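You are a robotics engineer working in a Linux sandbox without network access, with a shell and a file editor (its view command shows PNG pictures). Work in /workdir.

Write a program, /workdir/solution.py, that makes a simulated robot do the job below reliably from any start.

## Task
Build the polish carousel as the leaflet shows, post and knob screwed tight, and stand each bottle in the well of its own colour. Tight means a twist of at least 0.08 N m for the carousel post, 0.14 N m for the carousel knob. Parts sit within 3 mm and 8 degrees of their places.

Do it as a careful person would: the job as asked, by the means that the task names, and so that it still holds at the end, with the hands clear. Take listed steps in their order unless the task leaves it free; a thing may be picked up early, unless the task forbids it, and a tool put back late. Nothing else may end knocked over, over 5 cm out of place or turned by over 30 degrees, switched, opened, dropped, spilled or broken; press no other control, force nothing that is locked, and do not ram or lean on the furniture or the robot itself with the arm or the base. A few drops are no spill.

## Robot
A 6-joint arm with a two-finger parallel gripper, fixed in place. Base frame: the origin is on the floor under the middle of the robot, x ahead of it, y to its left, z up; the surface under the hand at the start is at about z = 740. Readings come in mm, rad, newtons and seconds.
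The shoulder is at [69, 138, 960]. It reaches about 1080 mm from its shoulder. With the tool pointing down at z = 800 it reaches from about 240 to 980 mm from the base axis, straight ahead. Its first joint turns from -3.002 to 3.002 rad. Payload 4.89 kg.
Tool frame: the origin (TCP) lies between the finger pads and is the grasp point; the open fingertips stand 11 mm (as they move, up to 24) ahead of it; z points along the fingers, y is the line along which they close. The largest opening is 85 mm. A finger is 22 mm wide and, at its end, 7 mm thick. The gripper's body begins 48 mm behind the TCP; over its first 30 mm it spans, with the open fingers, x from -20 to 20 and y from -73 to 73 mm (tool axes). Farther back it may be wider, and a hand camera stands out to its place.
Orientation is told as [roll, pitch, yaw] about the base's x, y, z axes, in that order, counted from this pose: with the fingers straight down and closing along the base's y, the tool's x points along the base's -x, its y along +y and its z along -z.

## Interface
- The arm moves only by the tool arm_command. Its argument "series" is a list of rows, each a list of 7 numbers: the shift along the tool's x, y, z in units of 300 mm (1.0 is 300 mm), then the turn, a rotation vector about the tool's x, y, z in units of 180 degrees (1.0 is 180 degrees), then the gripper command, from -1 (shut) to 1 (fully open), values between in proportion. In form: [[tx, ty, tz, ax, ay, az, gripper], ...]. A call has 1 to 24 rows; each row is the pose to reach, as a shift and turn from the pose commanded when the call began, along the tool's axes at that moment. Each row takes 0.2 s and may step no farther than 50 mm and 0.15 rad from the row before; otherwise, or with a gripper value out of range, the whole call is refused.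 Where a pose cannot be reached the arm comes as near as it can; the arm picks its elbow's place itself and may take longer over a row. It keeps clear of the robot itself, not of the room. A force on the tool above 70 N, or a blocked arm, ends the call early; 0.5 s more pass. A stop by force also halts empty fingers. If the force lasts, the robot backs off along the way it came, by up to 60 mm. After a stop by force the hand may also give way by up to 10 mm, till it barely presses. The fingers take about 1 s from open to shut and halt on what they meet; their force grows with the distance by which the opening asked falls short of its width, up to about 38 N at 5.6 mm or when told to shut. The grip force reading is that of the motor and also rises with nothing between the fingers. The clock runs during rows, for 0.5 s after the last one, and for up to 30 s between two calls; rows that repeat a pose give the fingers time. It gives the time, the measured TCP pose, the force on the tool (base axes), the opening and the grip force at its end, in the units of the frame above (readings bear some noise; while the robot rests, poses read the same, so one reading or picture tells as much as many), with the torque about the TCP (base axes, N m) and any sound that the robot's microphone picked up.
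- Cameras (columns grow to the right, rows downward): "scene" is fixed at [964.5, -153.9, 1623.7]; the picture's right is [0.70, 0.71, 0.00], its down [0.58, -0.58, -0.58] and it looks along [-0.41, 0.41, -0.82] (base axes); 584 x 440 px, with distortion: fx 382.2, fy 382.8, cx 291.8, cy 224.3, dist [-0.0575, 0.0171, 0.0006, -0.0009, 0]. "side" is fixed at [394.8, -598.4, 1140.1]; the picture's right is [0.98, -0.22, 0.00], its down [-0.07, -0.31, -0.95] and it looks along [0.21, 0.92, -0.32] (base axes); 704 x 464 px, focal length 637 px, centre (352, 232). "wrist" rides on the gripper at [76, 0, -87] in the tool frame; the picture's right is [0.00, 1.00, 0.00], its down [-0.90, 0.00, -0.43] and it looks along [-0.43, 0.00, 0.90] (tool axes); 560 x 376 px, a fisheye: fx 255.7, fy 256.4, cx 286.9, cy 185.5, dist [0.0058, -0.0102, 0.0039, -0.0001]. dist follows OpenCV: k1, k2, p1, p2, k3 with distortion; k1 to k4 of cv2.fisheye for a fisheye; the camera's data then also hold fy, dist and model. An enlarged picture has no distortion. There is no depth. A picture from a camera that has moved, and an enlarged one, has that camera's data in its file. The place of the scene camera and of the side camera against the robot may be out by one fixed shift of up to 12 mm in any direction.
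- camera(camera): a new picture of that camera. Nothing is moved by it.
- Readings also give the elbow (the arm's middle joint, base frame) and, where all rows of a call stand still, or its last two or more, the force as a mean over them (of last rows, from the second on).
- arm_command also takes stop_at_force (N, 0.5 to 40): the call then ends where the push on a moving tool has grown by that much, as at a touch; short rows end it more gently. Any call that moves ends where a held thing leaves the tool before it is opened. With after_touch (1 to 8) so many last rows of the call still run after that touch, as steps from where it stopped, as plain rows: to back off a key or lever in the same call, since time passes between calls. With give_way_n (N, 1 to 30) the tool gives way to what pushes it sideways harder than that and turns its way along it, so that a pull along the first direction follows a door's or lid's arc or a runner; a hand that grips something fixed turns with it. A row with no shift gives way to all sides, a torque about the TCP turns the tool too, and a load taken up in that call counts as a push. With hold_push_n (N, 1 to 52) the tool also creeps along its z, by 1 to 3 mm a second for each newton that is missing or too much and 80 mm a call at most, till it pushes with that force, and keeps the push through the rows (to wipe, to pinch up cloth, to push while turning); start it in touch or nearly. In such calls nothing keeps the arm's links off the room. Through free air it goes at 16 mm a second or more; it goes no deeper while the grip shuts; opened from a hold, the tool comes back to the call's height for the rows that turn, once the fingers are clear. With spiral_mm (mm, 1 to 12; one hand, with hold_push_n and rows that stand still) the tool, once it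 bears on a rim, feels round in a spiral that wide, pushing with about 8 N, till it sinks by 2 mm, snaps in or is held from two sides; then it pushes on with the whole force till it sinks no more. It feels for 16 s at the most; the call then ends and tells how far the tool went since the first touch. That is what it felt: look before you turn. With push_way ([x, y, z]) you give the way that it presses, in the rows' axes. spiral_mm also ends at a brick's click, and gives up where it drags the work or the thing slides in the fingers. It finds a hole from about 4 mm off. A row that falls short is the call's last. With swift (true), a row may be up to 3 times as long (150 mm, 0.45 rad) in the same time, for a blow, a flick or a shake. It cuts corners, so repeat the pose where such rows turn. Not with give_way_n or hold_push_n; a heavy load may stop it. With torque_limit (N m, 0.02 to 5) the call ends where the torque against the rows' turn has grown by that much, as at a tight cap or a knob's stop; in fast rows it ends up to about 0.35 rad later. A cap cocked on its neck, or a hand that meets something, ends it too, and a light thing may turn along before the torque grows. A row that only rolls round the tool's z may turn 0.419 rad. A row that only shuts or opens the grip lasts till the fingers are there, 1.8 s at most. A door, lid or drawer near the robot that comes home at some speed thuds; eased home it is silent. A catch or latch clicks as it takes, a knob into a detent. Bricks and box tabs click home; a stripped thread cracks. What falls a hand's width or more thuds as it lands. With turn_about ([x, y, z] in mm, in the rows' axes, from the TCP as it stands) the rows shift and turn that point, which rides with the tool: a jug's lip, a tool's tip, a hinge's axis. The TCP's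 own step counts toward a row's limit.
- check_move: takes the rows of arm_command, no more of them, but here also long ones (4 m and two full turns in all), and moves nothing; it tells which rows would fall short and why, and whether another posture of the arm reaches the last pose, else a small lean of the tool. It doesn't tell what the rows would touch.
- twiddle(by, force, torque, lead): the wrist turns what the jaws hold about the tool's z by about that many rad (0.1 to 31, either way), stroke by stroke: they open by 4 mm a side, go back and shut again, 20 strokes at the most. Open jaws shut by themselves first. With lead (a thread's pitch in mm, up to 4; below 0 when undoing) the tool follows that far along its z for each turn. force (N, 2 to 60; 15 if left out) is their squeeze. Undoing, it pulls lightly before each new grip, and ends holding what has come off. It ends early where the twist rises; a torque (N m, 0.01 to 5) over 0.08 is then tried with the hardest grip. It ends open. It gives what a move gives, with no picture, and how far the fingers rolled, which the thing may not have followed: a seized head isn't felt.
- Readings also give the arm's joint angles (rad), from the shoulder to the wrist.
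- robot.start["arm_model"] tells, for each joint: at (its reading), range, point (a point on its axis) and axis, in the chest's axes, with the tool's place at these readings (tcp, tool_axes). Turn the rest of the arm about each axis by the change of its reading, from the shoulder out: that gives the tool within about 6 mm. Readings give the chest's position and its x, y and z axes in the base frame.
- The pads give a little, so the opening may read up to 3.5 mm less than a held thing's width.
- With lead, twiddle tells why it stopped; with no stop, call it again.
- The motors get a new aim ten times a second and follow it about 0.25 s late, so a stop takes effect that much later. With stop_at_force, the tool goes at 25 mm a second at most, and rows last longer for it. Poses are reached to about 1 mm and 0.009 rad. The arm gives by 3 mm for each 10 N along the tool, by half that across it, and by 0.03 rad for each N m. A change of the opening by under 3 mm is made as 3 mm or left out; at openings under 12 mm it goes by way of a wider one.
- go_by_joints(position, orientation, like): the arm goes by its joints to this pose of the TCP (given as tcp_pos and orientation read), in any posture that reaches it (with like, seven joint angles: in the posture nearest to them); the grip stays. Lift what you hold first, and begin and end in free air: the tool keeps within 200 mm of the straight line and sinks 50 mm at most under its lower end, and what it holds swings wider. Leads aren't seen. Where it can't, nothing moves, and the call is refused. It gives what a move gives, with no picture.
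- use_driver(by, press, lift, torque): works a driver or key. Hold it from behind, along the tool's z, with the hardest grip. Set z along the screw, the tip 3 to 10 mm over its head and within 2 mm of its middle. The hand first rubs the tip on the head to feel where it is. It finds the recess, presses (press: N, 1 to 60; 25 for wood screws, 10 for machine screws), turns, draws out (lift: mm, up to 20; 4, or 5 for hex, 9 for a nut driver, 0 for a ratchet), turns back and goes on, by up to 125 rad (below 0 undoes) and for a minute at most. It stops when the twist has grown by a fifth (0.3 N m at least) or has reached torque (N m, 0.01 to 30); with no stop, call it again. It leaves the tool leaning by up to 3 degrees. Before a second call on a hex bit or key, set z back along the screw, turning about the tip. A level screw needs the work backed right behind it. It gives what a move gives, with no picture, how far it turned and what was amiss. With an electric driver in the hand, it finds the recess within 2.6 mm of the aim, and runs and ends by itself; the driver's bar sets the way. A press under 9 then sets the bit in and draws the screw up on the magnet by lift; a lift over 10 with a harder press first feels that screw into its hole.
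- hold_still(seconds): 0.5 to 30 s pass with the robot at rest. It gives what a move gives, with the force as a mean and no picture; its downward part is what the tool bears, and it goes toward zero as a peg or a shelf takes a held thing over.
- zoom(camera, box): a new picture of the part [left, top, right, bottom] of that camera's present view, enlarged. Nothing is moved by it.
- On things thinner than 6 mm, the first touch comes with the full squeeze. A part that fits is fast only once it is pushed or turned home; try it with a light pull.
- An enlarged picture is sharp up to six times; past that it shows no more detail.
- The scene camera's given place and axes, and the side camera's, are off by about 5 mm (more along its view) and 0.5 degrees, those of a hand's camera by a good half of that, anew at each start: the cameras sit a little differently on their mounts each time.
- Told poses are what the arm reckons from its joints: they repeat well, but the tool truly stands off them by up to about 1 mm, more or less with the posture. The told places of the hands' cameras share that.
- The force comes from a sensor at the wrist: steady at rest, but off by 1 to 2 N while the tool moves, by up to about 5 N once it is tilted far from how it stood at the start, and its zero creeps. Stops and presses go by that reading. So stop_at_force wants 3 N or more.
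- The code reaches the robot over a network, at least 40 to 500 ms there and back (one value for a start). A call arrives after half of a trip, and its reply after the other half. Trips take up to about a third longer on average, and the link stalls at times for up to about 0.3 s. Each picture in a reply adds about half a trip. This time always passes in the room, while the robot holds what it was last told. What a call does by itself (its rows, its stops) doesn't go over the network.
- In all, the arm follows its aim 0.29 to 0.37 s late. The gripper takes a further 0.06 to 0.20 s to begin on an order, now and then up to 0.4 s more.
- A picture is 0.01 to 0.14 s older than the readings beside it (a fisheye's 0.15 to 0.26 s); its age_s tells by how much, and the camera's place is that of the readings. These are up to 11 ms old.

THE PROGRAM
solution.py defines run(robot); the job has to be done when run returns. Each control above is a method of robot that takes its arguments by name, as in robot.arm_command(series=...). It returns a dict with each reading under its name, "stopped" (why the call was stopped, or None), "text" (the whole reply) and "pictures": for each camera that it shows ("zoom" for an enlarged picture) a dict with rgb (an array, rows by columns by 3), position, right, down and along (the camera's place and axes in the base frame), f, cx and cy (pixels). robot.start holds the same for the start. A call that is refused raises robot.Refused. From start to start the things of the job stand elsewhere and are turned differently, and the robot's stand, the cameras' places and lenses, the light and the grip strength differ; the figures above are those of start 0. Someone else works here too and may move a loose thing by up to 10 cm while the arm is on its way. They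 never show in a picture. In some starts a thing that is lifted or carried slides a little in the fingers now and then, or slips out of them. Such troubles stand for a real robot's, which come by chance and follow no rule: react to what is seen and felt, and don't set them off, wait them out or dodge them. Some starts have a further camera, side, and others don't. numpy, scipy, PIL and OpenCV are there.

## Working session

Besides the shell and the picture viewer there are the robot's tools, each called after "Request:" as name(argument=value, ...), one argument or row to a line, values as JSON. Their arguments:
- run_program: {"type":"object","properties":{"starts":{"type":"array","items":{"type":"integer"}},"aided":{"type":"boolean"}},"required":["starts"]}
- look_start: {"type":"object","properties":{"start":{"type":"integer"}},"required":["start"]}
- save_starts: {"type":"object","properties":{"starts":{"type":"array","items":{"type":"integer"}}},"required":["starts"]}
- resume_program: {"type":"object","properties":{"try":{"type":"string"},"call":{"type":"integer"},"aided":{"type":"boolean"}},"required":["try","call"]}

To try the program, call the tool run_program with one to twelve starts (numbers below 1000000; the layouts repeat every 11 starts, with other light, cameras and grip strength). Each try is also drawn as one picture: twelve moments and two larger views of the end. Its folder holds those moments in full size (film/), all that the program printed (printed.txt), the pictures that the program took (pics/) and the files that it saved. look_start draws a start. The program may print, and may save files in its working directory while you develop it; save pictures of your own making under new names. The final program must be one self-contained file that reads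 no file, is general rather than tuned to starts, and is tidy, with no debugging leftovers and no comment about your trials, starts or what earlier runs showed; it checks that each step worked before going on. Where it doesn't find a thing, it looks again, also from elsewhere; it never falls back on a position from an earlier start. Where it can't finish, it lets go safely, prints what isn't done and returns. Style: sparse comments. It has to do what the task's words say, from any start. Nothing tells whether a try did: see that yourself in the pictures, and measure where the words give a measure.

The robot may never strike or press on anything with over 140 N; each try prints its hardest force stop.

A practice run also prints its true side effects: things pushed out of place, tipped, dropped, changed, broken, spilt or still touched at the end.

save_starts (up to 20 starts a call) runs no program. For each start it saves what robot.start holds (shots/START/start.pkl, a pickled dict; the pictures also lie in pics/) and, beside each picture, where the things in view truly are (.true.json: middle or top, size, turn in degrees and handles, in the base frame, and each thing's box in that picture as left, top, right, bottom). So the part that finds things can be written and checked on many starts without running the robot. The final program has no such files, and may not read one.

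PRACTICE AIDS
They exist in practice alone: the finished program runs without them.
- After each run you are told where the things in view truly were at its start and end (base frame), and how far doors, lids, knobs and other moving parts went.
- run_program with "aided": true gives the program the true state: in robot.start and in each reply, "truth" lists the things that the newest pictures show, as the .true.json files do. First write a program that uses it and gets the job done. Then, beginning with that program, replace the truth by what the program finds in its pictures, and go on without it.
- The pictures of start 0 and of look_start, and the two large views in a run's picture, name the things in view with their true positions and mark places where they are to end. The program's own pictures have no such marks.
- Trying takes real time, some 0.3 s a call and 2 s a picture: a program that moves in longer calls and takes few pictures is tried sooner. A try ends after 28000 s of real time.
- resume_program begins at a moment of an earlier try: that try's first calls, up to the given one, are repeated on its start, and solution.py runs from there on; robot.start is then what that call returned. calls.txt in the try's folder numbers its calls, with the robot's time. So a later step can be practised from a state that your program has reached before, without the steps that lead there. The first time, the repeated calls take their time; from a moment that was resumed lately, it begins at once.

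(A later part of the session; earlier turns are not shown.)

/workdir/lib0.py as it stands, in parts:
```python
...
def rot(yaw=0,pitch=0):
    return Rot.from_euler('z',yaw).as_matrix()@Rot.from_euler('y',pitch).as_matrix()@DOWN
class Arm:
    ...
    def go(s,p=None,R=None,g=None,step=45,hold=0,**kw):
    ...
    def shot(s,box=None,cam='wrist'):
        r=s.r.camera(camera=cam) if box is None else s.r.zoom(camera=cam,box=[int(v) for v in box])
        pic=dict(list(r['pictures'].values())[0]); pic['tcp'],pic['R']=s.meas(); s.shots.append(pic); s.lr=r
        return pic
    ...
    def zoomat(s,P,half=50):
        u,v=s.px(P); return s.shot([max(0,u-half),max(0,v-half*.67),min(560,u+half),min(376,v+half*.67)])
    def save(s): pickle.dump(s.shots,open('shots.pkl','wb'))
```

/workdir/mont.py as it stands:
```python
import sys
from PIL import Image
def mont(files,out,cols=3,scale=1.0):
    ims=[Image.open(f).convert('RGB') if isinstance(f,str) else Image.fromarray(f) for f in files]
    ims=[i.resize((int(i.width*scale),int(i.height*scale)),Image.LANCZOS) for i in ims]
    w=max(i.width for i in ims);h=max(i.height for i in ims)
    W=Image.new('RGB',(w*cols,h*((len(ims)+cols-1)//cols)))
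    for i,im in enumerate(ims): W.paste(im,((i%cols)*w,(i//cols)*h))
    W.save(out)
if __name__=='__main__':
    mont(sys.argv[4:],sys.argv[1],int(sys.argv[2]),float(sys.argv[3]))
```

Request:
run_program(
  starts=[0],
)

```text
start 0: the program ran to its end; ended at 19 s after 20 calls; force stops 0; side effects: none; picture: runs/003_start0/film.png
truly, at the start (base frame, mm): red lacquer middle [527.0, 160.0, 780.0], turned -127.0 degrees; orange lacquer middle [768.0, 116.0, 780.0], turned -93.0 degrees; yellow lacquer middle [499.0, 693.0, 774.0], turned -91.0 degrees; green lacquer middle [549.0, 652.0, 755.0], turned 150.0 degrees; teal lacquer middle [597.0, 695.0, 774.0], turned 25.0 degrees; blue lacquer middle [736.0, 678.0, 754.0], turned 1.0 degrees; purple lacquer middle [496.0, 432.0, 780.0], turned 66.0 degrees; pink lacquer middle [481.0, 530.0, 780.0], turned 136.0 degrees; large tier middle [662.0, -22.0, 761.0], turned -90.0 degrees; white lacquer middle [677.0, 604.0, 780.0], turned -97.0 degrees; beige lacquer middle [536.0, 254.0, 780.0], turned 100.0 degrees; brown lacquer middle [647.0, 443.0, 780.0], turned -91.0 degrees; grey lacquer middle [712.0, 511.0, 780.0], turned -11.0 degrees; black lacquer middle [668.0, 396.0, 780.0], turned -7.0 degrees; small tier middle [476.0, 29.0, 761.0], turned 96.0 degrees; pink sleeve middle [496.0, 322.0, 772.0], turned 77.0 degrees
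truly, at the end (base frame, mm): red lacquer middle [527.0, 160.0, 780.0], turned -127.0 degrees; orange lacquer middle [768.0, 116.0, 780.0], turned -93.0 degrees; yellow lacquer middle [499.0, 693.0, 774.0], turned -91.0 degrees; green lacquer middle [549.0, 652.0, 755.0], turned 150.0 degrees; teal lacquer middle [597.0, 695.0, 774.0], turned 25.0 degrees; blue lacquer middle [736.0, 678.0, 754.0], turned 1.0 degrees; purple lacquer middle [496.0, 432.0, 780.0], turned 66.0 degrees; pink lacquer middle [481.0, 530.0, 780.0], turned 136.0 degrees; large tier middle [662.0, -22.0, 761.0], turned -90.0 degrees; white lacquer middle [677.0, 604.0, 780.0], turned -97.0 degrees; beige lacquer middle [536.0, 254.0, 780.0], turned 100.0 degrees; brown lacquer middle [647.0, 443.0, 780.0], turned -91.0 degrees; grey lacquer middle [712.0, 511.0, 780.0], turned -11.0 degrees; black lacquer middle [668.0, 396.0, 780.0], turned -7.0 degrees; small tier middle [476.0, 29.0, 761.0], turned 96.0 degrees; pink sleeve middle [496.0, 322.0, 772.0], turned 77.0 degrees
time: 4.0
tcp_pos: [600.2, 599.5, 1000.2]
orientation: [0.0, 0.0, 0.0]
contact_force: [0.6, -0.8, -0.2]
ft_torque: [0.12, 0.07, 0.01]
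gripper_width: 85.2
grasp_force: 0.1
joint angles: [0.67, 0.796, 0.0, 0.813, 1.611, 1.571, 0.67]
elbow: [294.0, 193.9, 1257.0]
joints allow a turn about the tool's z of: [2.269, -3.665]
chest position: [0.0, 0.0, 959.9]
chest axes: [[1.0, 0.0, 0.0], [0.0, 1.0, 0.0], [0.0, 0.0, 1.0]] ['stopped', 'text', 'time', 'tcp_pos', 'orientation', 'contact_force', 'ft_torque', 'gripper_width', 'grasp_force', 'joint angles', 'elbow', "joints allow a turn about the tool's z of", 'chest position', 'chest axes', 'pictures'] []
taken ['stopped', 'text', 'taken', 'pictures']
0.51 times; it has an f, cx and cy of its own {'position': array([ 523.8,  599.3, 1086. ]), 'right': array([-0.0022,  1.    ,  0.0012]), 'down': array([0.9021, 0.0014, 0.4315]), 'along': array([ 0.4315,  0.002 , -0.9021]), 'f': 130.5, 'cx': 279.8, 'cy': 279.8, 'age_s': 0.22, 'rgb': (560, 560, 3), 'tcp': array([ 600.2,  599.5, 1000.2]), 'R': array([[-1.,  0.,  0.],
       [ 0.,  1.,  0.],
       [ 0.,  0., -1.]])}
1.42 times; it has an f, cx and cy of its own {'position': array([ 523.8,  599.3, 1085.9]), 'right': array([-0.0021,  1.    ,  0.0012]), 'down': array([0.9021, 0.0014, 0.4315]), 'along': array([ 0.4315,  0.002 , -0.9021]), 'f': 362.3, 'cx': 298.0, 'cy': 465.7, 'age_s': 0.22, 'rgb': (560, 560, 3), 'tcp': array([ 600.2,  599.5, 1000.2]), 'R': array([[-1.,  0.,  0.],
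       [ 0.,  1.,  0.],
       [ 0.,  0., -1.]])}
```

```bash
cd /workdir; ls runs/003_start0 runs/003_start0/pics; python3 mont.py pics/m.png 4 0.9 $(ls runs/003_start0/pics/*.png | tail -12)
```

```text
runs/003_start0:
calls.txt
film
film.png
pics
printed.txt
shots.pkl
solution.py

runs/003_start0/pics:
000_scene.json
000_scene.png
000_side.json
000_side.png
000_wrist.json
000_wrist.png
002_wrist.json
002_wrist.png
003_zoom.json
003_zoom.png
004_zoom.json
004_zoom.png
007_wrist.json
007_wrist.png
008_zoom.json
008_zoom.png
010_wrist.json
010_wrist.png
011_zoom.json
011_zoom.png
016_wrist.json
016_wrist.png
017_zoom.json
017_zoom.png
020_wrist.json
020_wrist.png
021_zoom.json
021_zoom.png
023_zoom.json
023_zoom.png
```

View /workdir/pics/m.png

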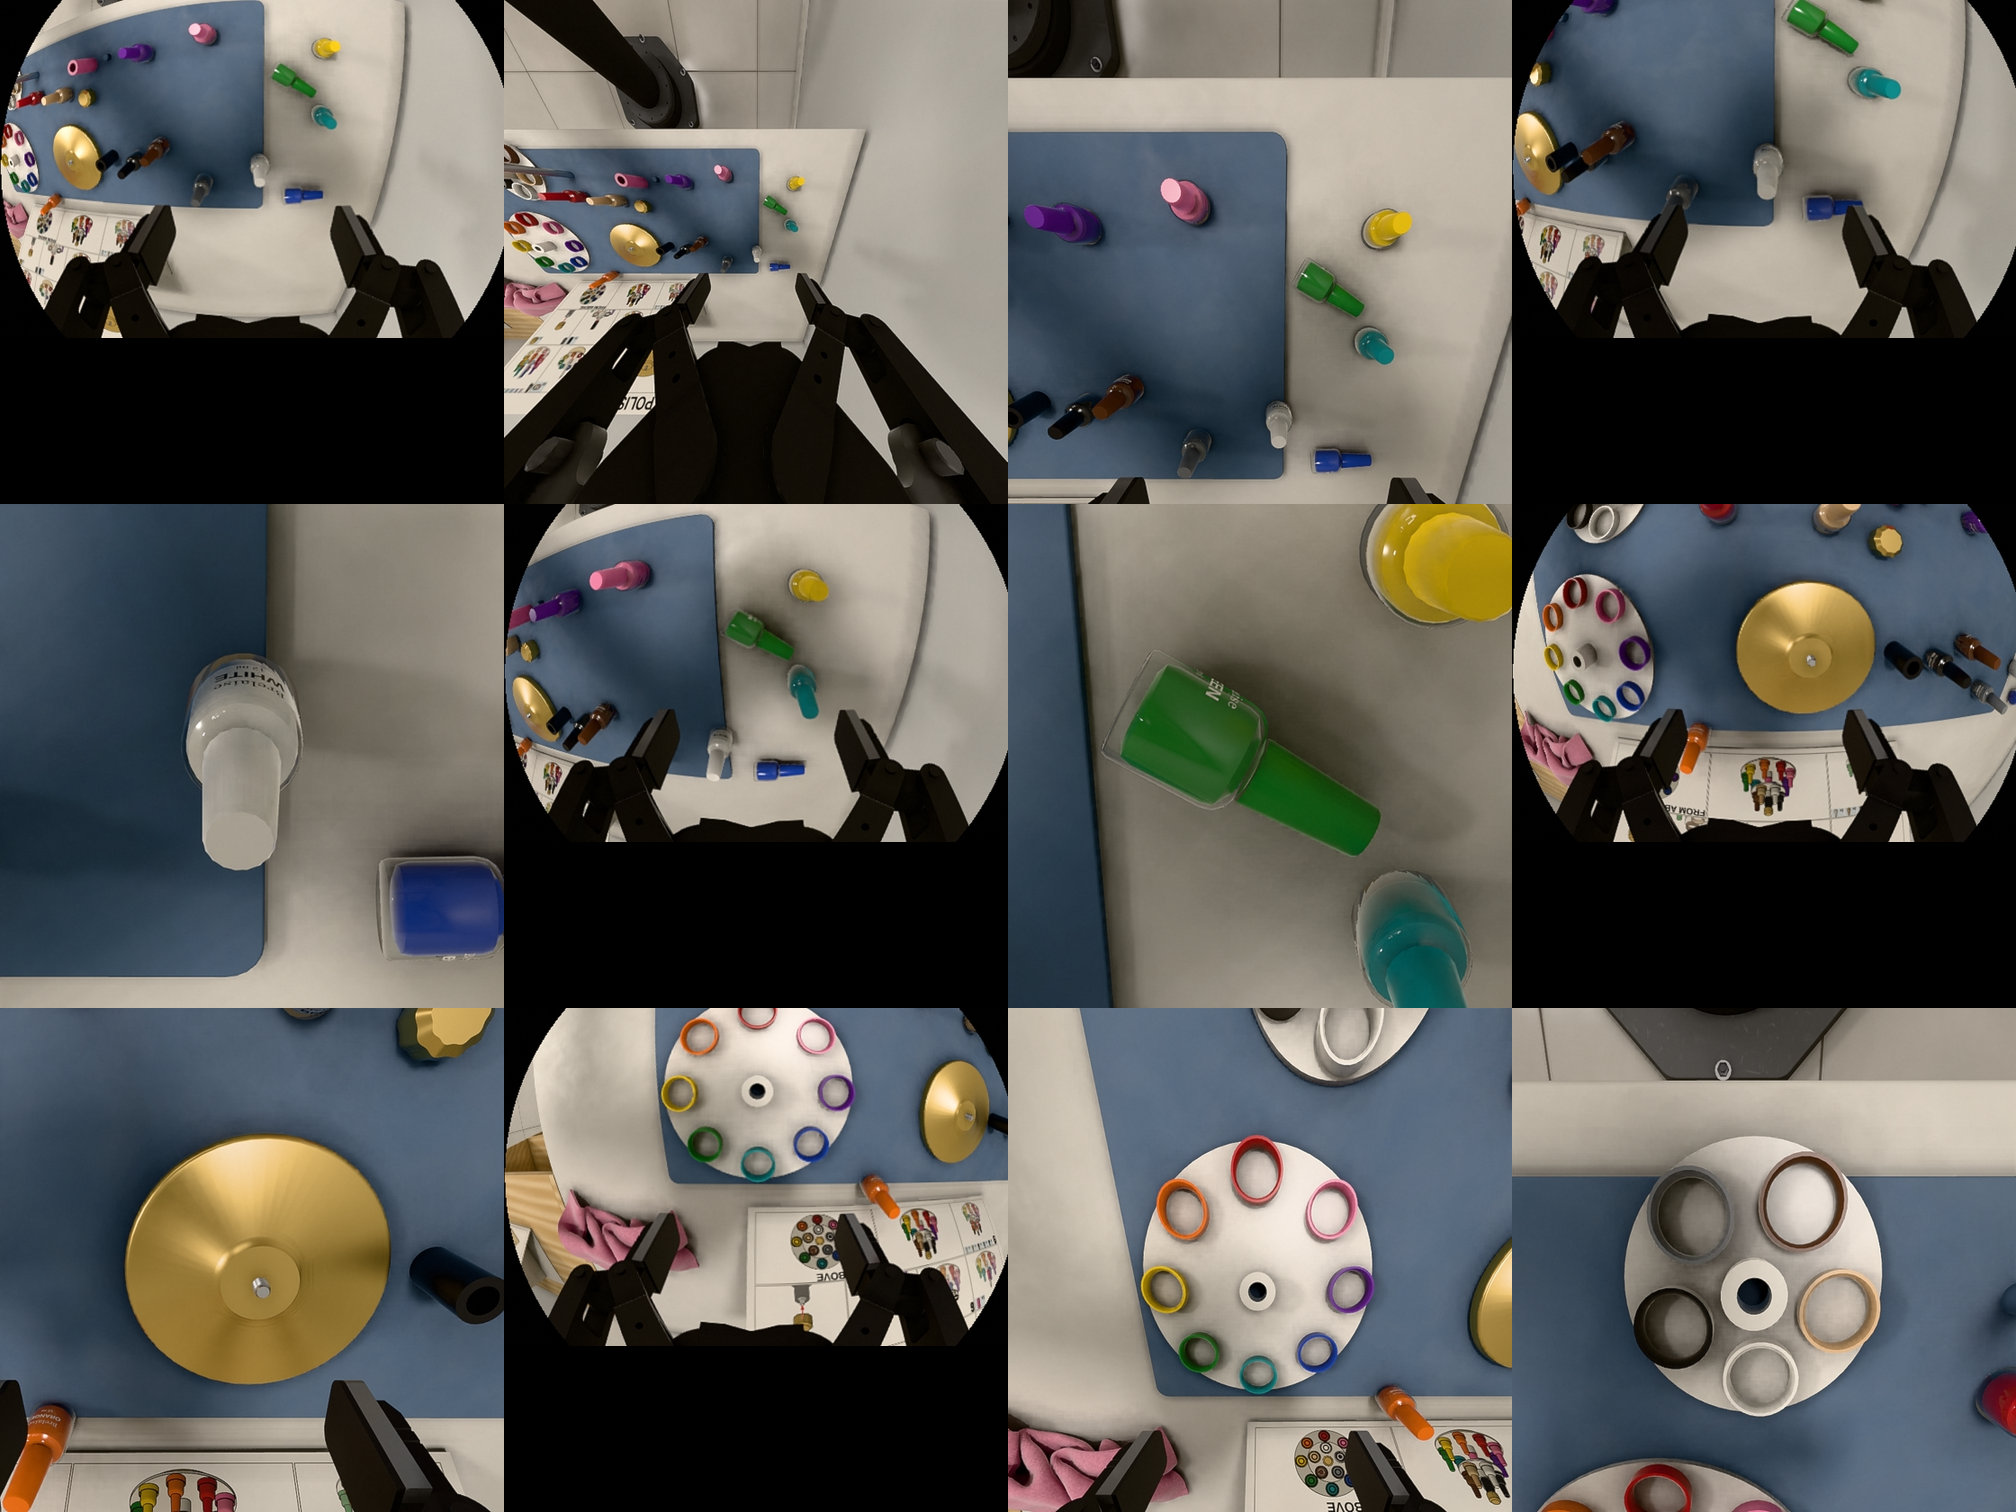

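View /workdir/runs/003_start0/film.png

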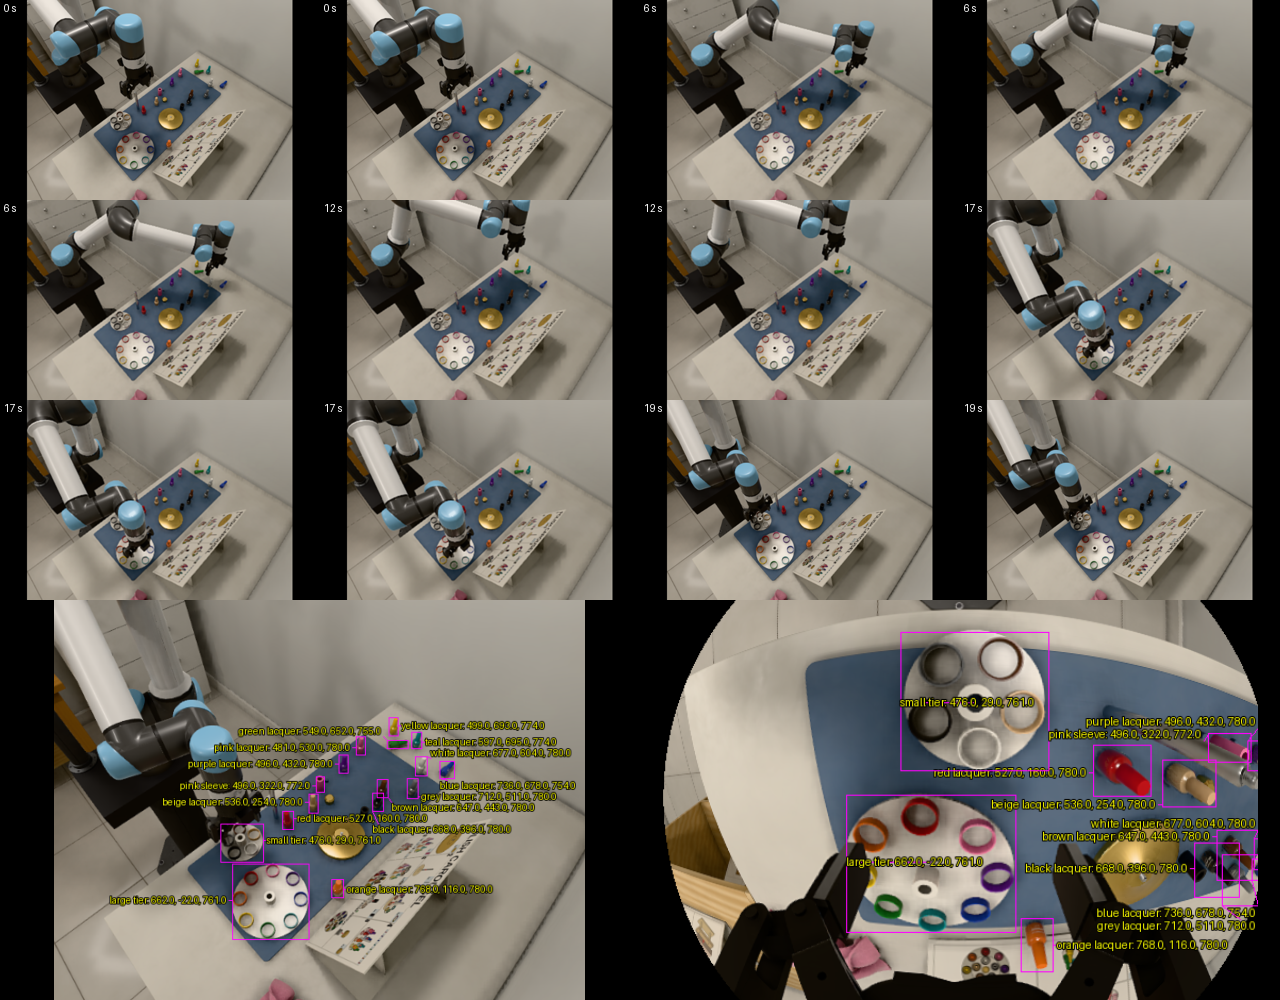

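```bash
cd /workdir; python3 -c "
import json,numpy as np
c=json.load(open('runs/002_start3/pics/006_zoom.json'))
def bp(u,v,z):
    d=np.array(c['along'])+(u-c['cx'])/c['f']*np.array(c['right'])+(v-c['cy'])/c['f']*np.array(c['down']);p=np.array(c['position']);return (p+d*(z-p[2])/d[2]).round(1)
print(bp(322,398,746),bp(400,255,746),bp(160,180,746),bp(207,220,746))
for z in (900,910,920,930,940): print(bp(310,95,z))
for z in (770,780): print(bp(566,112,z))
"
cat lib0.py > solution.py; cat >> solution.py <<'E'
def view(a,P,yaw,pitch,dist,size,off=0.25):
    R=rot(yaw,pitch); d=R@np.array([-np.sin(off),0,np.cos(off)])
    tcp=np.array(P)-d*dist-R@np.array([76,0,-87.])
    a.go(tcp,R,hold=2); a.zoomat(P,256*np.arctan(size/dist)); a.shots[-1]['P']=P
def run(robot):
    a=Arm(robot)
    a.go([562,78,1070])
    for y,p,d in [(0,0,330),(1.5,0,330),(3,0,330),(1.5,.4,380),(0,.5,380),(0,-.4,330),(-1.5,0,330),(0,0,230)]: view(a,[562,78,755],y,p,d,112)
    a.go([520,78,1000],rot())
    for y,p,d in [(0,0,330),(1.5,0,330),(0,0,200),(0,.5,200)]: view(a,[367,52,755],y,p,d,70)
    a.go([350,52,1050],rot())
    a.go([560,300,1050],rot())
    for y,p,d in [(0,0,330),(1.5,.7,430),(-1.5,.7,430)]: view(a,[562,328,760],y,p,d,85); a.zoomat([562,328,770],20); a.go([560,300,1050],rot(y))
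    a.shot(cam='side'); a.shot(cam='scene')
    for y in (100,250,400,550,700): a.go([580,y,1020],rot(),hold=2); a.shot([140,0,420,188])
    a.save()
E
```

```text
[379.3 266.8 746. ] [458.7 334.  746. ] [382.5 445.9 746. ] [389.3 405.1 746. ]
[386.9 283.8 900. ]
[380.6 271.6 910. ]
[374.4 259.3 920. ]
[368.1 247.1 930. ]
[361.9 234.8 940. ]
[574.4 364.1 770. ]
[566.5 353.2 780. ]
```

Request:
run_program(
  starts=[3],
)

```text
start 3: the program ran to its end; ended at 87 s after 52 calls; force stops 0; side effects: none; picture: runs/004_start3/film.png
truly, at the start (base frame, mm): red lacquer middle [534.0, 492.0, 780.0], turned -132.0 degrees; orange lacquer middle [621.0, 504.0, 780.0], turned 156.0 degrees; yellow lacquer middle [532.0, 773.0, 774.0], turned 110.0 degrees; green lacquer middle [467.0, 665.0, 780.0], turned -82.0 degrees; teal lacquer middle [442.0, 794.0, 774.0], turned -24.0 degrees; blue lacquer middle [639.0, 756.0, 774.0], turned -145.0 degrees; purple lacquer middle [453.0, 543.0, 780.0], turned -16.0 degrees; pink lacquer middle [390.0, 623.0, 780.0], turned 18.0 degrees; large tier middle [562.0, 78.0, 761.0], turned -90.0 degrees; white lacquer middle [350.0, 778.0, 774.0], turned 134.0 degrees; beige lacquer middle [457.0, 413.0, 780.0], turned 131.0 degrees; brown lacquer middle [547.0, 543.0, 780.0], turned -91.0 degrees; grey lacquer middle [562.0, 683.0, 780.0], turned -39.0 degrees; black lacquer middle [612.0, 445.0, 780.0], turned -40.0 degrees; small tier middle [367.0, 52.0, 761.0], turned -109.0 degrees; pink sleeve middle [452.0, 270.0, 772.0], turned -77.0 degrees
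truly, at the end (base frame, mm): red lacquer middle [534.0, 492.0, 780.0], turned -132.0 degrees; orange lacquer middle [621.0, 504.0, 780.0], turned 156.0 degrees; yellow lacquer middle [532.0, 773.0, 774.0], turned 110.0 degrees; green lacquer middle [467.0, 665.0, 780.0], turned -82.0 degrees; teal lacquer middle [442.0, 794.0, 774.0], turned -24.0 degrees; blue lacquer middle [639.0, 756.0, 774.0], turned -145.0 degrees; purple lacquer middle [453.0, 543.0, 780.0], turned -16.0 degrees; pink lacquer middle [390.0, 623.0, 780.0], turned 18.0 degrees; large tier middle [562.0, 78.0, 761.0], turned -90.0 degrees; white lacquer middle [350.0, 778.0, 774.0], turned 134.0 degrees; beige lacquer middle [457.0, 413.0, 780.0], turned 131.0 degrees; brown lacquer middle [547.0, 543.0, 780.0], turned -91.0 degrees; grey lacquer middle [562.0, 683.0, 780.0], turned -39.0 degrees; black lacquer middle [612.0, 445.0, 780.0], turned -40.0 degrees; small tier middle [367.0, 52.0, 761.0], turned -109.0 degrees; pink sleeve middle [452.0, 270.0, 772.0], turned -77.0 degrees
```

```bash
cd /workdir; python3 -c "
import pickle;from mont import mont
S=pickle.load(open('runs/004_start3/shots.pkl','rb'));print(len(S))
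mont([S[i]['rgb'] for i in (0,3,7,10,11,12,13,14,15,20,21,22,23,24,17)],'pics/m.png',5,0.7)"
```

```text
25
```

View /workdir/pics/m.png

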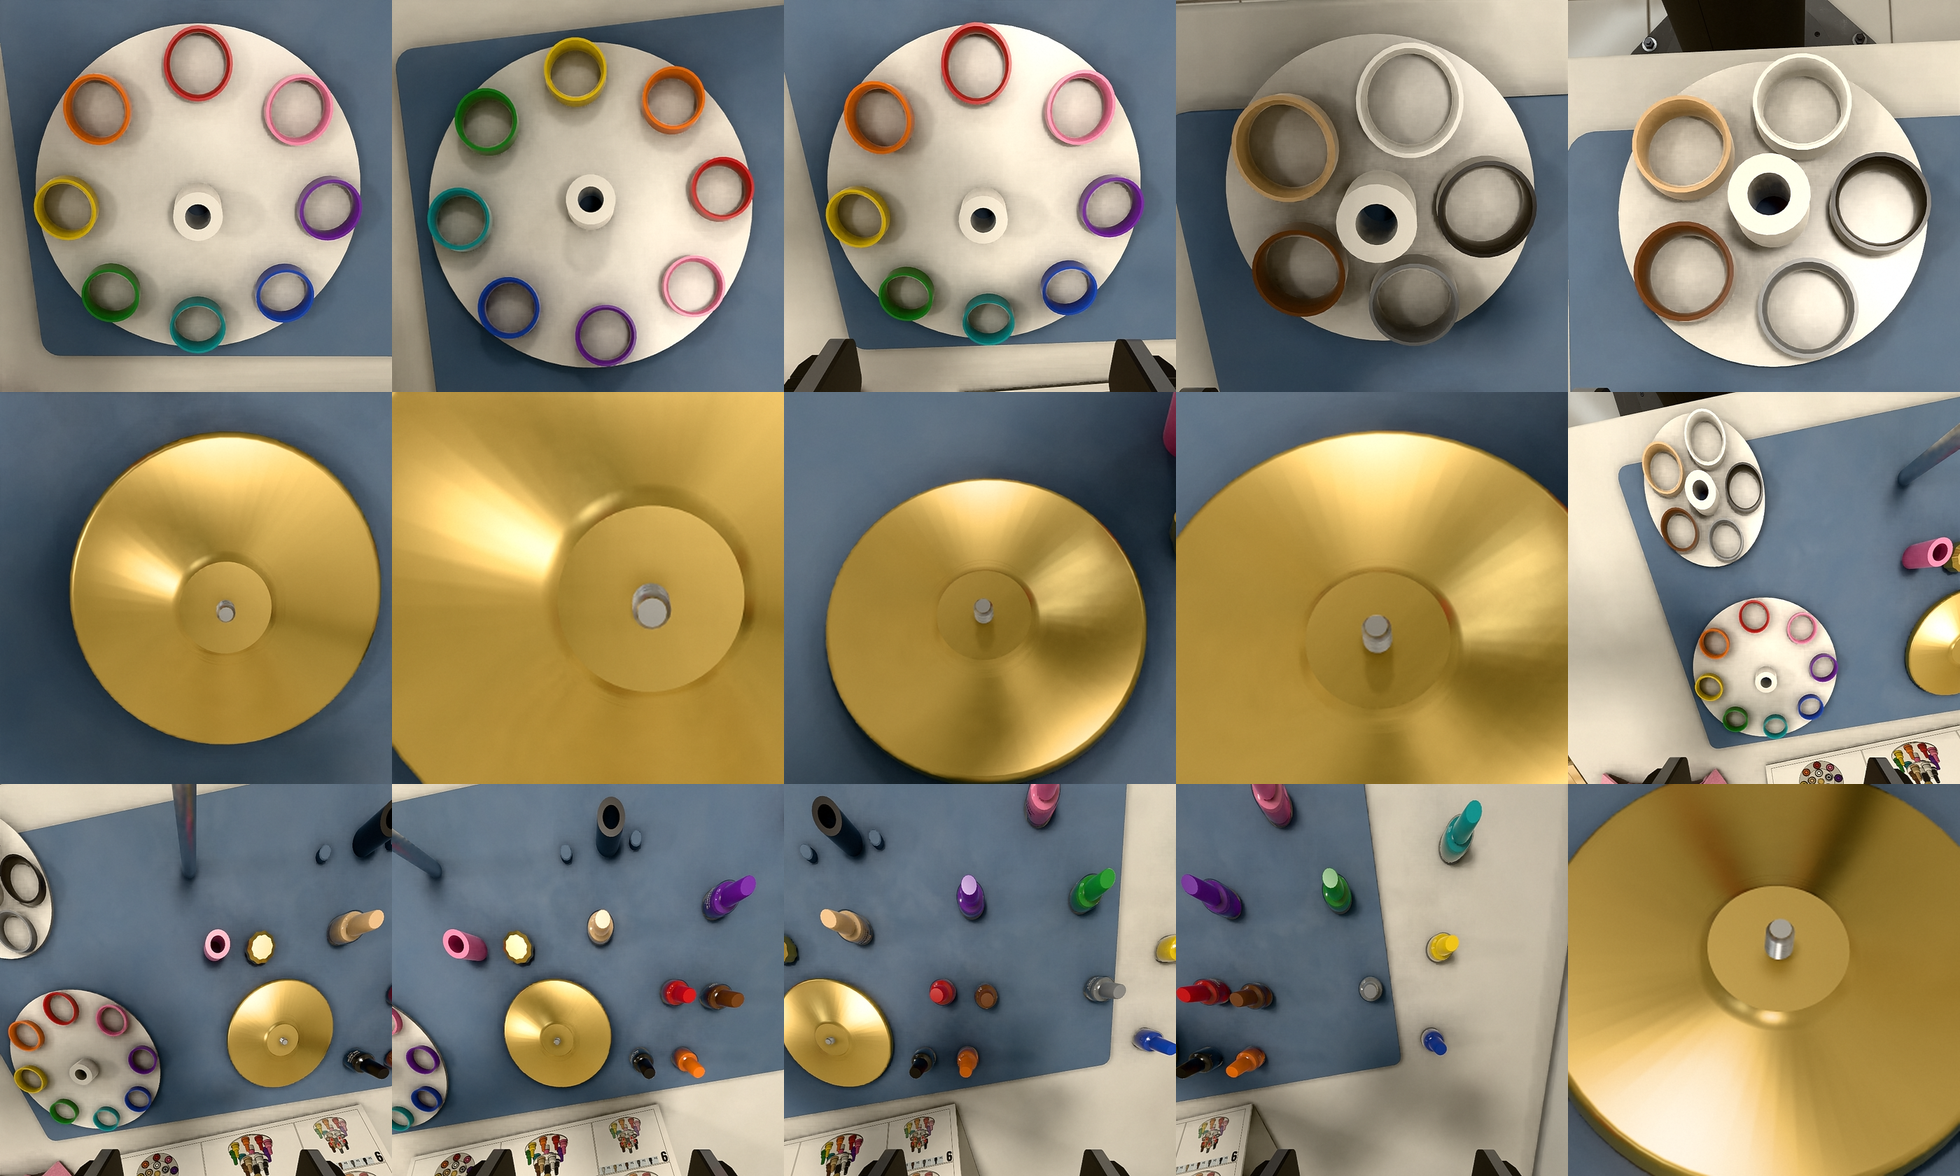

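```bash
cd /workdir; cat > meas.py <<'E'
import numpy as np, cv2, pickle
from scipy.spatial.transform import Rotation as Rot
from mont import mont
class View:
    def __init__(s,pic):
        s.rgb=pic['rgb']; s.p0=np.array(pic['position'],float); R=np.array([pic['right'],pic['down'],pic['along']],float).T
        s.R0=Rot.from_matrix(R).as_matrix(); s.f=pic['f']; s.c=np.array([pic['cx'],pic['cy']]); s.set(np.zeros(9))
        s.im=cv2.GaussianBlur(np.sqrt(s.rgb.astype(np.float32)+8)*20,(0,0),0.8)
    def set(s,m): s.p=s.p0+s.R0@m[:3]; s.R=s.R0@Rot.from_rotvec(m[3:6]/200).as_matrix(); s.ff=s.f*(1+m[6]/200); s.cc=s.c+m[7:9]
    def proj(s,P):
        q=(P-s.p)@s.R; return q[...,:2]/q[...,2:]*s.ff+s.cc
def edges(solids,eye,n=40):
    P=[];T=[]
    a=np.arange(n)*2*np.pi/n; u=np.c_[np.cos(a),np.sin(a),0*a]; t=np.c_[-np.sin(a),np.cos(a),0*a]
    for x,y,z0,z1,ra,rb,ri,k in solids:
        for key,r,z in (('T',rb,z1),('B',ra,z0),('t',ri,z1),('b',ri,z0)):
            if key in k: P.append(u*r+[x,y,z]);T.append(t)
        if 'S' in k:
            e=eye-[x,y,z0]; c=(ra+(rb-ra)/(z1-z0)*e[2])/np.hypot(e[0],e[1])
            for sg in (-1,1):
                b=np.arctan2(e[1],e[0])+sg*np.arccos(np.clip(c,-1,1)); w=np.array([np.cos(b),np.sin(b),0])
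                A=w*ra+[x,y,z0];B=w*rb+[x,y,z1]; s=np.linspace(.1,.9,8)[:,None]
                P.append(A+(B-A)*s);T.append(np.tile((B-A)/np.linalg.norm(B-A),(8,1)))
    return np.vstack(P),np.vstack(T)
def hidden(solids,P,eye,m=.15):
    d=eye-P; d/=np.linalg.norm(d,axis=1)[:,None]; dz=np.where(abs(d[:,2])<1e-6,1e-6,d[:,2]); out=np.zeros(len(P),bool)
    for x,y,z0,z1,ra,rb,ri,k in solids:
        ta,tb=(z0+m-P[:,2])/dz,(z1-m-P[:,2])/dz; lo=np.maximum(np.minimum(ta,tb),0);hi=np.maximum(ta,tb)
        q=P[:,:2]-[x,y]; sl=(rb-ra)/(z1-z0); r0=ra-m+sl*(P[:,2]-z0); r1=sl*dz
        A=(d[:,:2]**2).sum(1);B=(q*d[:,:2]).sum(1);C=(q*q).sum(1)
        t=np.stack([lo,hi,np.clip(-(B-r0*r1)/(A-r1*r1+1e-12),lo,hi)])
        rho=A*t*t+2*B*t+C
        out|=(hi>lo)&((rho<(r0+r1*t)**2).any(0))&((rho.max(0)>(ri+m)**2)|(ri==0))
    return out
def search(v,uv,nr,k):
    s=np.arange(-k-1,k+1.01,.5); g=uv[:,None]+nr[:,None]*s[None,:,None]
    pr=cv2.remap(v.im,g[...,0].astype(np.float32),g[...,1].astype(np.float32),cv2.INTER_CUBIC,borderMode=cv2.BORDER_REPLICATE)
    G=np.linalg.norm(pr[:,2:]-pr[:,:-2],axis=2); s=s[1:-1]
    pk=(G[:,1:-1]>=G[:,2:])&(G[:,1:-1]>=G[:,:-2])
    sc=np.sqrt(G[:,1:-1])*pk*np.exp(-.5*(s[1:-1]/k*1.2)**2); i=sc.argmax(1)+1; r=np.arange(len(i))
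    a,b,c=G[r,i-1],G[r,i],G[r,i+1]
    return s[i]+.5*np.clip(.5*(a-c)/(a-2*b+c-1e-9),-1,1), np.where(sc.max(1)>0,b,0)
def fit(views,model,x0,sig,m0,msig,ks=(12,8,5,3,2,2),verbose=True):
    x=np.r_[x0,m0].astype(float); xi=x.copy(); sig=np.r_[sig,msig].astype(float); fr=np.where(sig>0)[0]; n=len(x0)
    for k in ks:
        J=[];E=[];W=[]
        for v in views:
            def pr(x,full=False):
                v.set(x[n:]); P,T=edges(model(x[:n]),v.p); return (P,T) if full else v.proj(P)
            P,T=pr(x,True); uv=v.proj(P); t=v.proj(P+T*.1)-uv; nr=np.c_[-t[:,1],t[:,0]]/np.linalg.norm(t,axis=1)[:,None]
            ok=~hidden(model(x[:n]),P,v.p)&(uv>3).all(1)&(uv<np.array(v.rgb.shape[1::-1])-3).all(1)
            e,g=search(v,uv[ok],nr[ok],k); j=[]
            for i in fr:
                y=x.copy();y[i]+=.01;j.append(((pr(y)-uv)*nr).sum(1)[ok]/.01)
            J.append(np.array(j).T);E.append(e);W.append(np.clip(g/8,0,1)**2); v.uv=uv[ok]; v.res=np.median(abs(e[g>5])); v.set(x[n:])
        J=np.vstack(J);E=np.concatenate(E);W=np.concatenate(W);d=np.zeros(len(fr))
        for _ in range(6):
            w=W/(1+((E-J@d)/(k/4))**2); d=np.linalg.solve(J.T@(J*w[:,None])+np.diag(1/sig[fr]**2),J.T@(w*E)+(xi-x)[fr]/sig[fr]**2)
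        x[fr]+=d
    if verbose: print(x[:n].round(2),x[n:].round(2),[round(float(v.res),2) for v in views])
    return x[:n],x[n:]
def draw(views,out='pics/m.png',cols=3,scale=1):
    ims=[]
    for v in views:
        im=v.rgb.copy()
        for u in v.uv: cv2.circle(im,(int(u[0]*16),int(u[1]*16)),16,(255,0,255),-1,cv2.LINE_AA,4)
        ims.append(im)
    mont(ims,out,cols,scale)
np.set_printoptions(suppress=True,linewidth=200)
def tier(N):
    def f(p):
        x,y,z,yaw,R,th,hr,hi,hh,wr,wo,wi,wh=p
        S=[(x,y,z,z+th,R,R,hi,'T'),(x,y,z+th,z+hh,hr,hr,hi,'Tt')]
        for i in range(N):
            a=np.radians(yaw)+i*2*np.pi/N; S.append((x+wr*np.cos(a),y+wr*np.sin(a),z+th,z+wh,wo,wo,wi,'TtBb'))
        return S
    return f
E
cat > t1.py <<'E'
from meas import *
S=pickle.load(open('runs/004_start3/shots.pkl','rb')); V=[View(p) for p in S]
x=[562,78,746,0,97.5,3,13.5,6.6,30,77.5,17.5,15.5,15]
x,m=fit(V[:8],tier(8),x,[3,3,0,2]+[0]*9,np.zeros(9),[3,3,3,1,1,1,0,0,0],ks=(20,14,10,8,6,4))
x,m=fit(V[:8],tier(8),x,[3,3,3,2,0,3,3,3,0,3,3,3,3],m,[3,3,3,1,1,1,0,0,0],ks=(6,4,3,2,2))
x,m=fit(V[:8],tier(8),x,[3,3,3,2,0,3,3,3,0,3,3,3,3],m,[3,3,3,1,1,1,0,0,0],ks=(2,2))
x2,m2=fit(V[:8],tier(8),x,[3,3,3,2,3,3,3,3,3,3,3,3,3],m,[3,3,3,1,1,1,1,1,1],ks=(3,2,2,2))
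for v in V[:8]: fit([v],tier(8),x,[3,3,3,2]+[0]*9,m,[0]*9,ks=(3,2,2))
y=[367,52,746,-109-90,59.5,3,13.5,6.6,30,39.5,17.5,15.5,15]
y,_=fit(V[8:12],tier(5),y,[3,3,0,5]+[0]*9,m,[0]*9,ks=(20,14,10,8,6,4))
y,_=fit(V[8:12],tier(5),y,[3,3,3,2,3,3,3,3,0,3,3,3,3],m,[0]*9,ks=(8,6,4,3,2,2))
def base(p):
    x,y,z,R,h0,r,h1,sr,sh,sr2=p
    return [(x,y,z,z+h0,R,R,0,'TB'),(x,y,z+h1-2,z+h1,r,r,0,'T'),(x,y,z+h1,z+sh-.6,sr,sr,0,'BS'),(x,y,z+sh-.6,z+sh,sr,sr2,0,'T')]
b=[562,328,746,70,6,20,20,4,30,3.5]
b,_=fit(V[12:18:2],base,b,[9,9,0,5,5,5,5,0,0,0],m,[0]*9,ks=(40,30,20,14,10,8,6,4))
b[8]=b[6]+10
b,_=fit(V[12:18],base,b,[9,9,0,5,5,5,5,3,3,3],m,[0]*9,ks=(10,8,6,4,3,2))
draw([V[3],V[11],V[17]])
E
python3 t1.py
```

```text
[562.8   78.02 746.     0.44  97.5    3.    13.5    6.6   30.    77.5   17.5   15.5   15.  ] [-0.41  1.12  0.88  0.26  0.28 -1.71  0.    0.    0.  ] [1.18, 1.22, 1.17, 1.14, 1.31, 0.96, 1.14, 1.01]
[562.77  78.04 744.56  -0.01  97.5    3.14  13.95   7.19  30.    77.76  18.04  16.5   16.  ] [-0.32  0.32 -0.71 -0.34 -0.08 -0.32  0.    0.    0.  ] [0.44, 0.42, 0.39, 0.28, 0.33, 0.47, 0.36, 0.35]
[562.77  78.04 744.55  -0.05  97.5    3.24  13.96   7.19  30.    77.78  18.05  16.51  15.98] [-0.31  0.31 -0.74 -0.36 -0.11 -0.19  0.    0.    0.  ] [0.4, 0.42, 0.3, 0.24, 0.24, 0.36, 0.34, 0.28]
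[562.77  78.04 744.84  -0.03  97.39   4.09  13.96   7.2   29.73  77.82  18.07  16.53  15.7 ] [-0.43  0.2  -0.97 -0.32 -0.11 -0.23  0.03 -0.33 -0.51] [0.38, 0.41, 0.28, 0.24, 0.23, 0.35, 0.33, 0.25]
[562.59  78.07 744.65  -0.06  97.5    3.24  13.96   7.19  30.    77.78  18.05  16.51  15.98] [-0.31  0.31 -0.74 -0.36 -0.11 -0.19  0.    0.    0.  ] [0.21]
[562.87  78.08 744.92  -0.02  97.5    3.24  13.96   7.19  30.    77.78  18.05  16.51  15.98] [-0.31  0.31 -0.74 -0.36 -0.11 -0.19  0.    0.    0.  ] [0.24]
[562.79  77.98 744.44  -0.05  97.5    3.24  13.96   7.19  30.    77.78  18.05  16.51  15.98] [-0.31  0.31 -0.74 -0.36 -0.11 -0.19  0.    0.    0.  ] [0.25]
[562.82  78.06 744.54  -0.04  97.5    3.24  13.96   7.19  30.    77.78  18.05  16.51  15.98] [-0.31  0.31 -0.74 -0.36 -0.11 -0.19  0.    0.    0.  ] [0.2]
[562.77  78.02 744.73  -0.04  97.5    3.24  13.96   7.19  30.    77.78  18.05  16.51  15.98] [-0.31  0.31 -0.74 -0.36 -0.11 -0.19  0.    0.    0.  ] [0.22]
[562.7   78.16 744.62  -0.06  97.5    3.24  13.96   7.19  30.    77.78  18.05  16.51  15.98] [-0.31  0.31 -0.74 -0.36 -0.11 -0.19  0.    0.    0.  ] [0.28]
[562.77  77.9  744.49  -0.07  97.5    3.24  13.96   7.19  30.    77.78  18.05  16.51  15.98] [-0.31  0.31 -0.74 -0.36 -0.11 -0.19  0.    0.    0.  ] [0.21]
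[562.77  77.99 744.44  -0.05  97.5    3.24  13.96   7.19  30.    77.78  18.05  16.51  15.98] [-0.31  0.31 -0.74 -0.36 -0.11 -0.19  0.    0.    0.  ] [0.25]
[ 367.86   51.75  746.   -198.18   59.5     3.     13.5     6.6    30.     39.5    17.5    15.5    15.  ] [-0.31  0.31 -0.74 -0.36 -0.11 -0.19  0.    0.    0.  ] [1.47, 1.63, 1.5, 1.57]
[ 367.73   51.98  745.18 -198.84   59.39    1.25   13.9     7.21   30.     39.73   18.02   16.48   16.05] [-0.31  0.31 -0.74 -0.36 -0.11 -0.19  0.    0.    0.  ] [0.81, 0.43, 0.26, 0.59]
[565.96 340.04 746.    68.77  10.22  19.97  20.79   4.    30.     3.5 ] [-0.31  0.31 -0.74 -0.36 -0.11 -0.19  0.    0.    0.  ] [0.68, 1.14, 0.6]
[565.74 340.13 746.    69.44   8.97  19.93  20.71   3.89  30.73   3.01] [-0.31  0.31 -0.74 -0.36 -0.11 -0.19  0.    0.    0.  ] [0.14, 0.18, 0.45, 0.66, 0.78, 1.26]
```

View /workdir/pics/m.png

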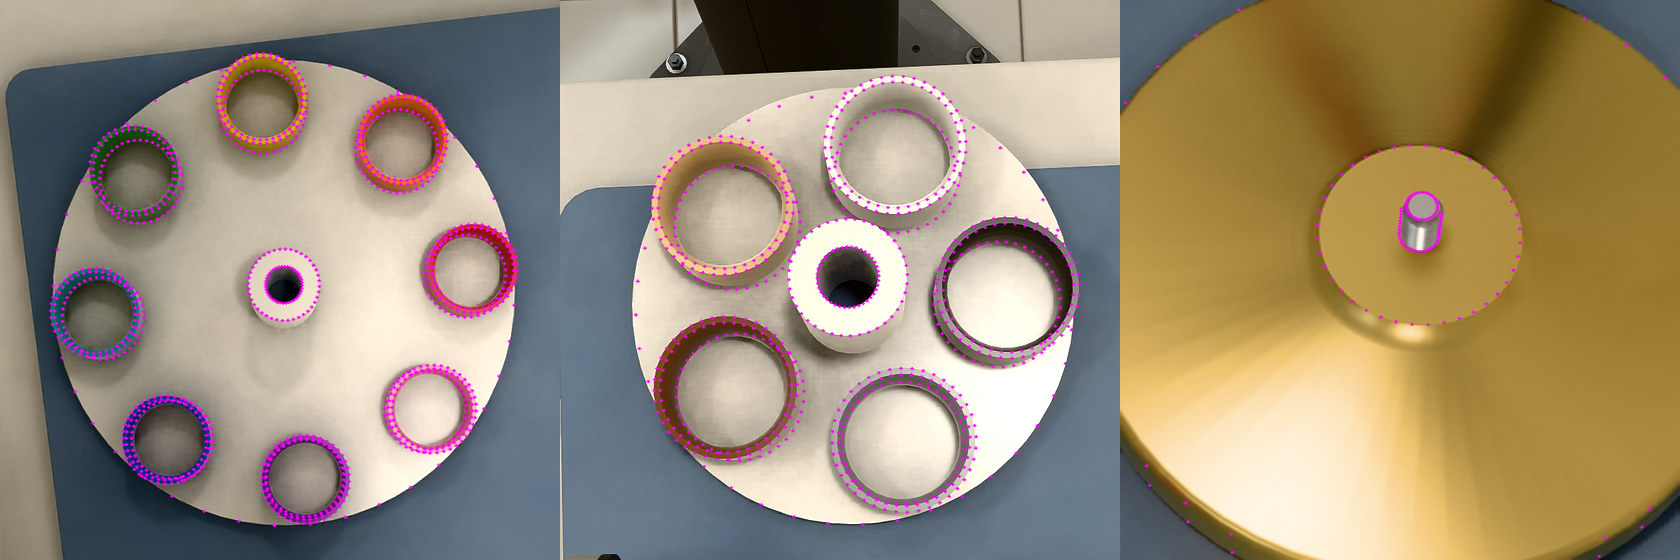

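```bash
cd /workdir; cat >> lib0.py <<'E'
def view(a,P,yaw,pitch,dist,size,off=0.25):
    R=rot(yaw,pitch); d=R@np.array([-np.sin(off),0,np.cos(off)])
    tcp=np.array(P)-d*dist-R@np.array([76,0,-87.])
    a.go(tcp,R,hold=2); a.zoomat(P,256*np.arctan(size/dist)); a.shots[-1]['P']=P
E
cat lib0.py > solution.py; cat >> solution.py <<'E'
def run(robot):
    a=Arm(robot)
    for y,p,d in [(0,0,220),(0,.9,300),(1.2,.9,300)]:
        view(a,[377,262,905],y,p,d,30,off=.3)
        if p: a.zoomat([377,262,830],75); a.zoomat([457,330,755],30); a.zoomat([452,270,772],30); a.zoomat([380,441,770],30); a.zoomat([453,543,780],30)
    a.go([520,350,1000],rot())
    for P in ([457,330,760],[452,270,780],[453,543,785],[350,778,780]):
        a.go([P[0]+15,P[1],980]); view(a,P,0,0,210,35,off=.4); a.go([P[0]+15,P[1],980])
    a.go([400,441,980]); view(a,[380,441,780],0,0,210,35,off=.4); a.go([400,441,980])
    view(a,[534,492,780],0,.9,280,45,off=.1)
    a.go([500,300,1050],rot())
    for yaw in (-.3,1.27):
        for g in (85,30):
            a.go([500,100,900],rot(yaw),g=g,hold=6)
            c=robot.start['pictures']['side']; q=np.array([500,100,1020])-c['position']; u=c['cx']+c['f']*q@c['right']/(q@c['along']); v=c['cy']+c['f']*q@c['down']/(q@c['along'])
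            a.shot([u-130,v-90,u+130,v+90],cam='side')
    a.save()
E
```

```text
(no output)
```

Request:
run_program(
  starts=[3],
)

```text
start 3: the program ran to its end; ended at 70 s after 48 calls; force stops 0; side effects: none; picture: runs/005_start3/film.png
truly, at the start (base frame, mm): red lacquer middle [534.0, 492.0, 780.0], turned -132.0 degrees; orange lacquer middle [621.0, 504.0, 780.0], turned 156.0 degrees; yellow lacquer middle [532.0, 773.0, 774.0], turned 110.0 degrees; green lacquer middle [467.0, 665.0, 780.0], turned -82.0 degrees; teal lacquer middle [442.0, 794.0, 774.0], turned -24.0 degrees; blue lacquer middle [639.0, 756.0, 774.0], turned -145.0 degrees; purple lacquer middle [453.0, 543.0, 780.0], turned -16.0 degrees; pink lacquer middle [390.0, 623.0, 780.0], turned 18.0 degrees; large tier middle [562.0, 78.0, 761.0], turned -90.0 degrees; white lacquer middle [350.0, 778.0, 774.0], turned 134.0 degrees; beige lacquer middle [457.0, 413.0, 780.0], turned 131.0 degrees; brown lacquer middle [547.0, 543.0, 780.0], turned -91.0 degrees; grey lacquer middle [562.0, 683.0, 780.0], turned -39.0 degrees; black lacquer middle [612.0, 445.0, 780.0], turned -40.0 degrees; small tier middle [367.0, 52.0, 761.0], turned -109.0 degrees; pink sleeve middle [452.0, 270.0, 772.0], turned -77.0 degrees
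truly, at the end (base frame, mm): red lacquer middle [534.0, 492.0, 780.0], turned -132.0 degrees; orange lacquer middle [621.0, 504.0, 780.0], turned 156.0 degrees; yellow lacquer middle [532.0, 773.0, 774.0], turned 110.0 degrees; green lacquer middle [467.0, 665.0, 780.0], turned -82.0 degrees; teal lacquer middle [442.0, 794.0, 774.0], turned -24.0 degrees; blue lacquer middle [639.0, 756.0, 774.0], turned -145.0 degrees; purple lacquer middle [453.0, 543.0, 780.0], turned -16.0 degrees; pink lacquer middle [390.0, 623.0, 780.0], turned 18.0 degrees; large tier middle [562.0, 78.0, 761.0], turned -90.0 degrees; white lacquer middle [350.0, 778.0, 774.0], turned 134.0 degrees; beige lacquer middle [457.0, 413.0, 780.0], turned 131.0 degrees; brown lacquer middle [547.0, 543.0, 780.0], turned -91.0 degrees; grey lacquer middle [562.0, 683.0, 780.0], turned -39.0 degrees; black lacquer middle [612.0, 445.0, 780.0], turned -40.0 degrees; small tier middle [367.0, 52.0, 761.0], turned -109.0 degrees; pink sleeve middle [452.0, 270.0, 772.0], turned -77.0 degrees
```

```bash
cd /workdir; python3 -c "
import pickle;from mont import mont
S=pickle.load(open('runs/005_start3/shots.pkl','rb'));print(len(S), S[-1]['right'],S[-1]['along'],S[-1]['f'])
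mont([S[i]['rgb'] for i in (0,1,2,9,11,13,14,15,16,17,18,12)],'pics/m.png',4,0.75)
mont([S[i]['rgb'] for i in (-4,-2,-1)],'pics/m2.png',3,.9)"
```

```text
23 [ 0.9739 -0.227   0.    ] [ 0.2152  0.9234 -0.3177] 1643.1
```

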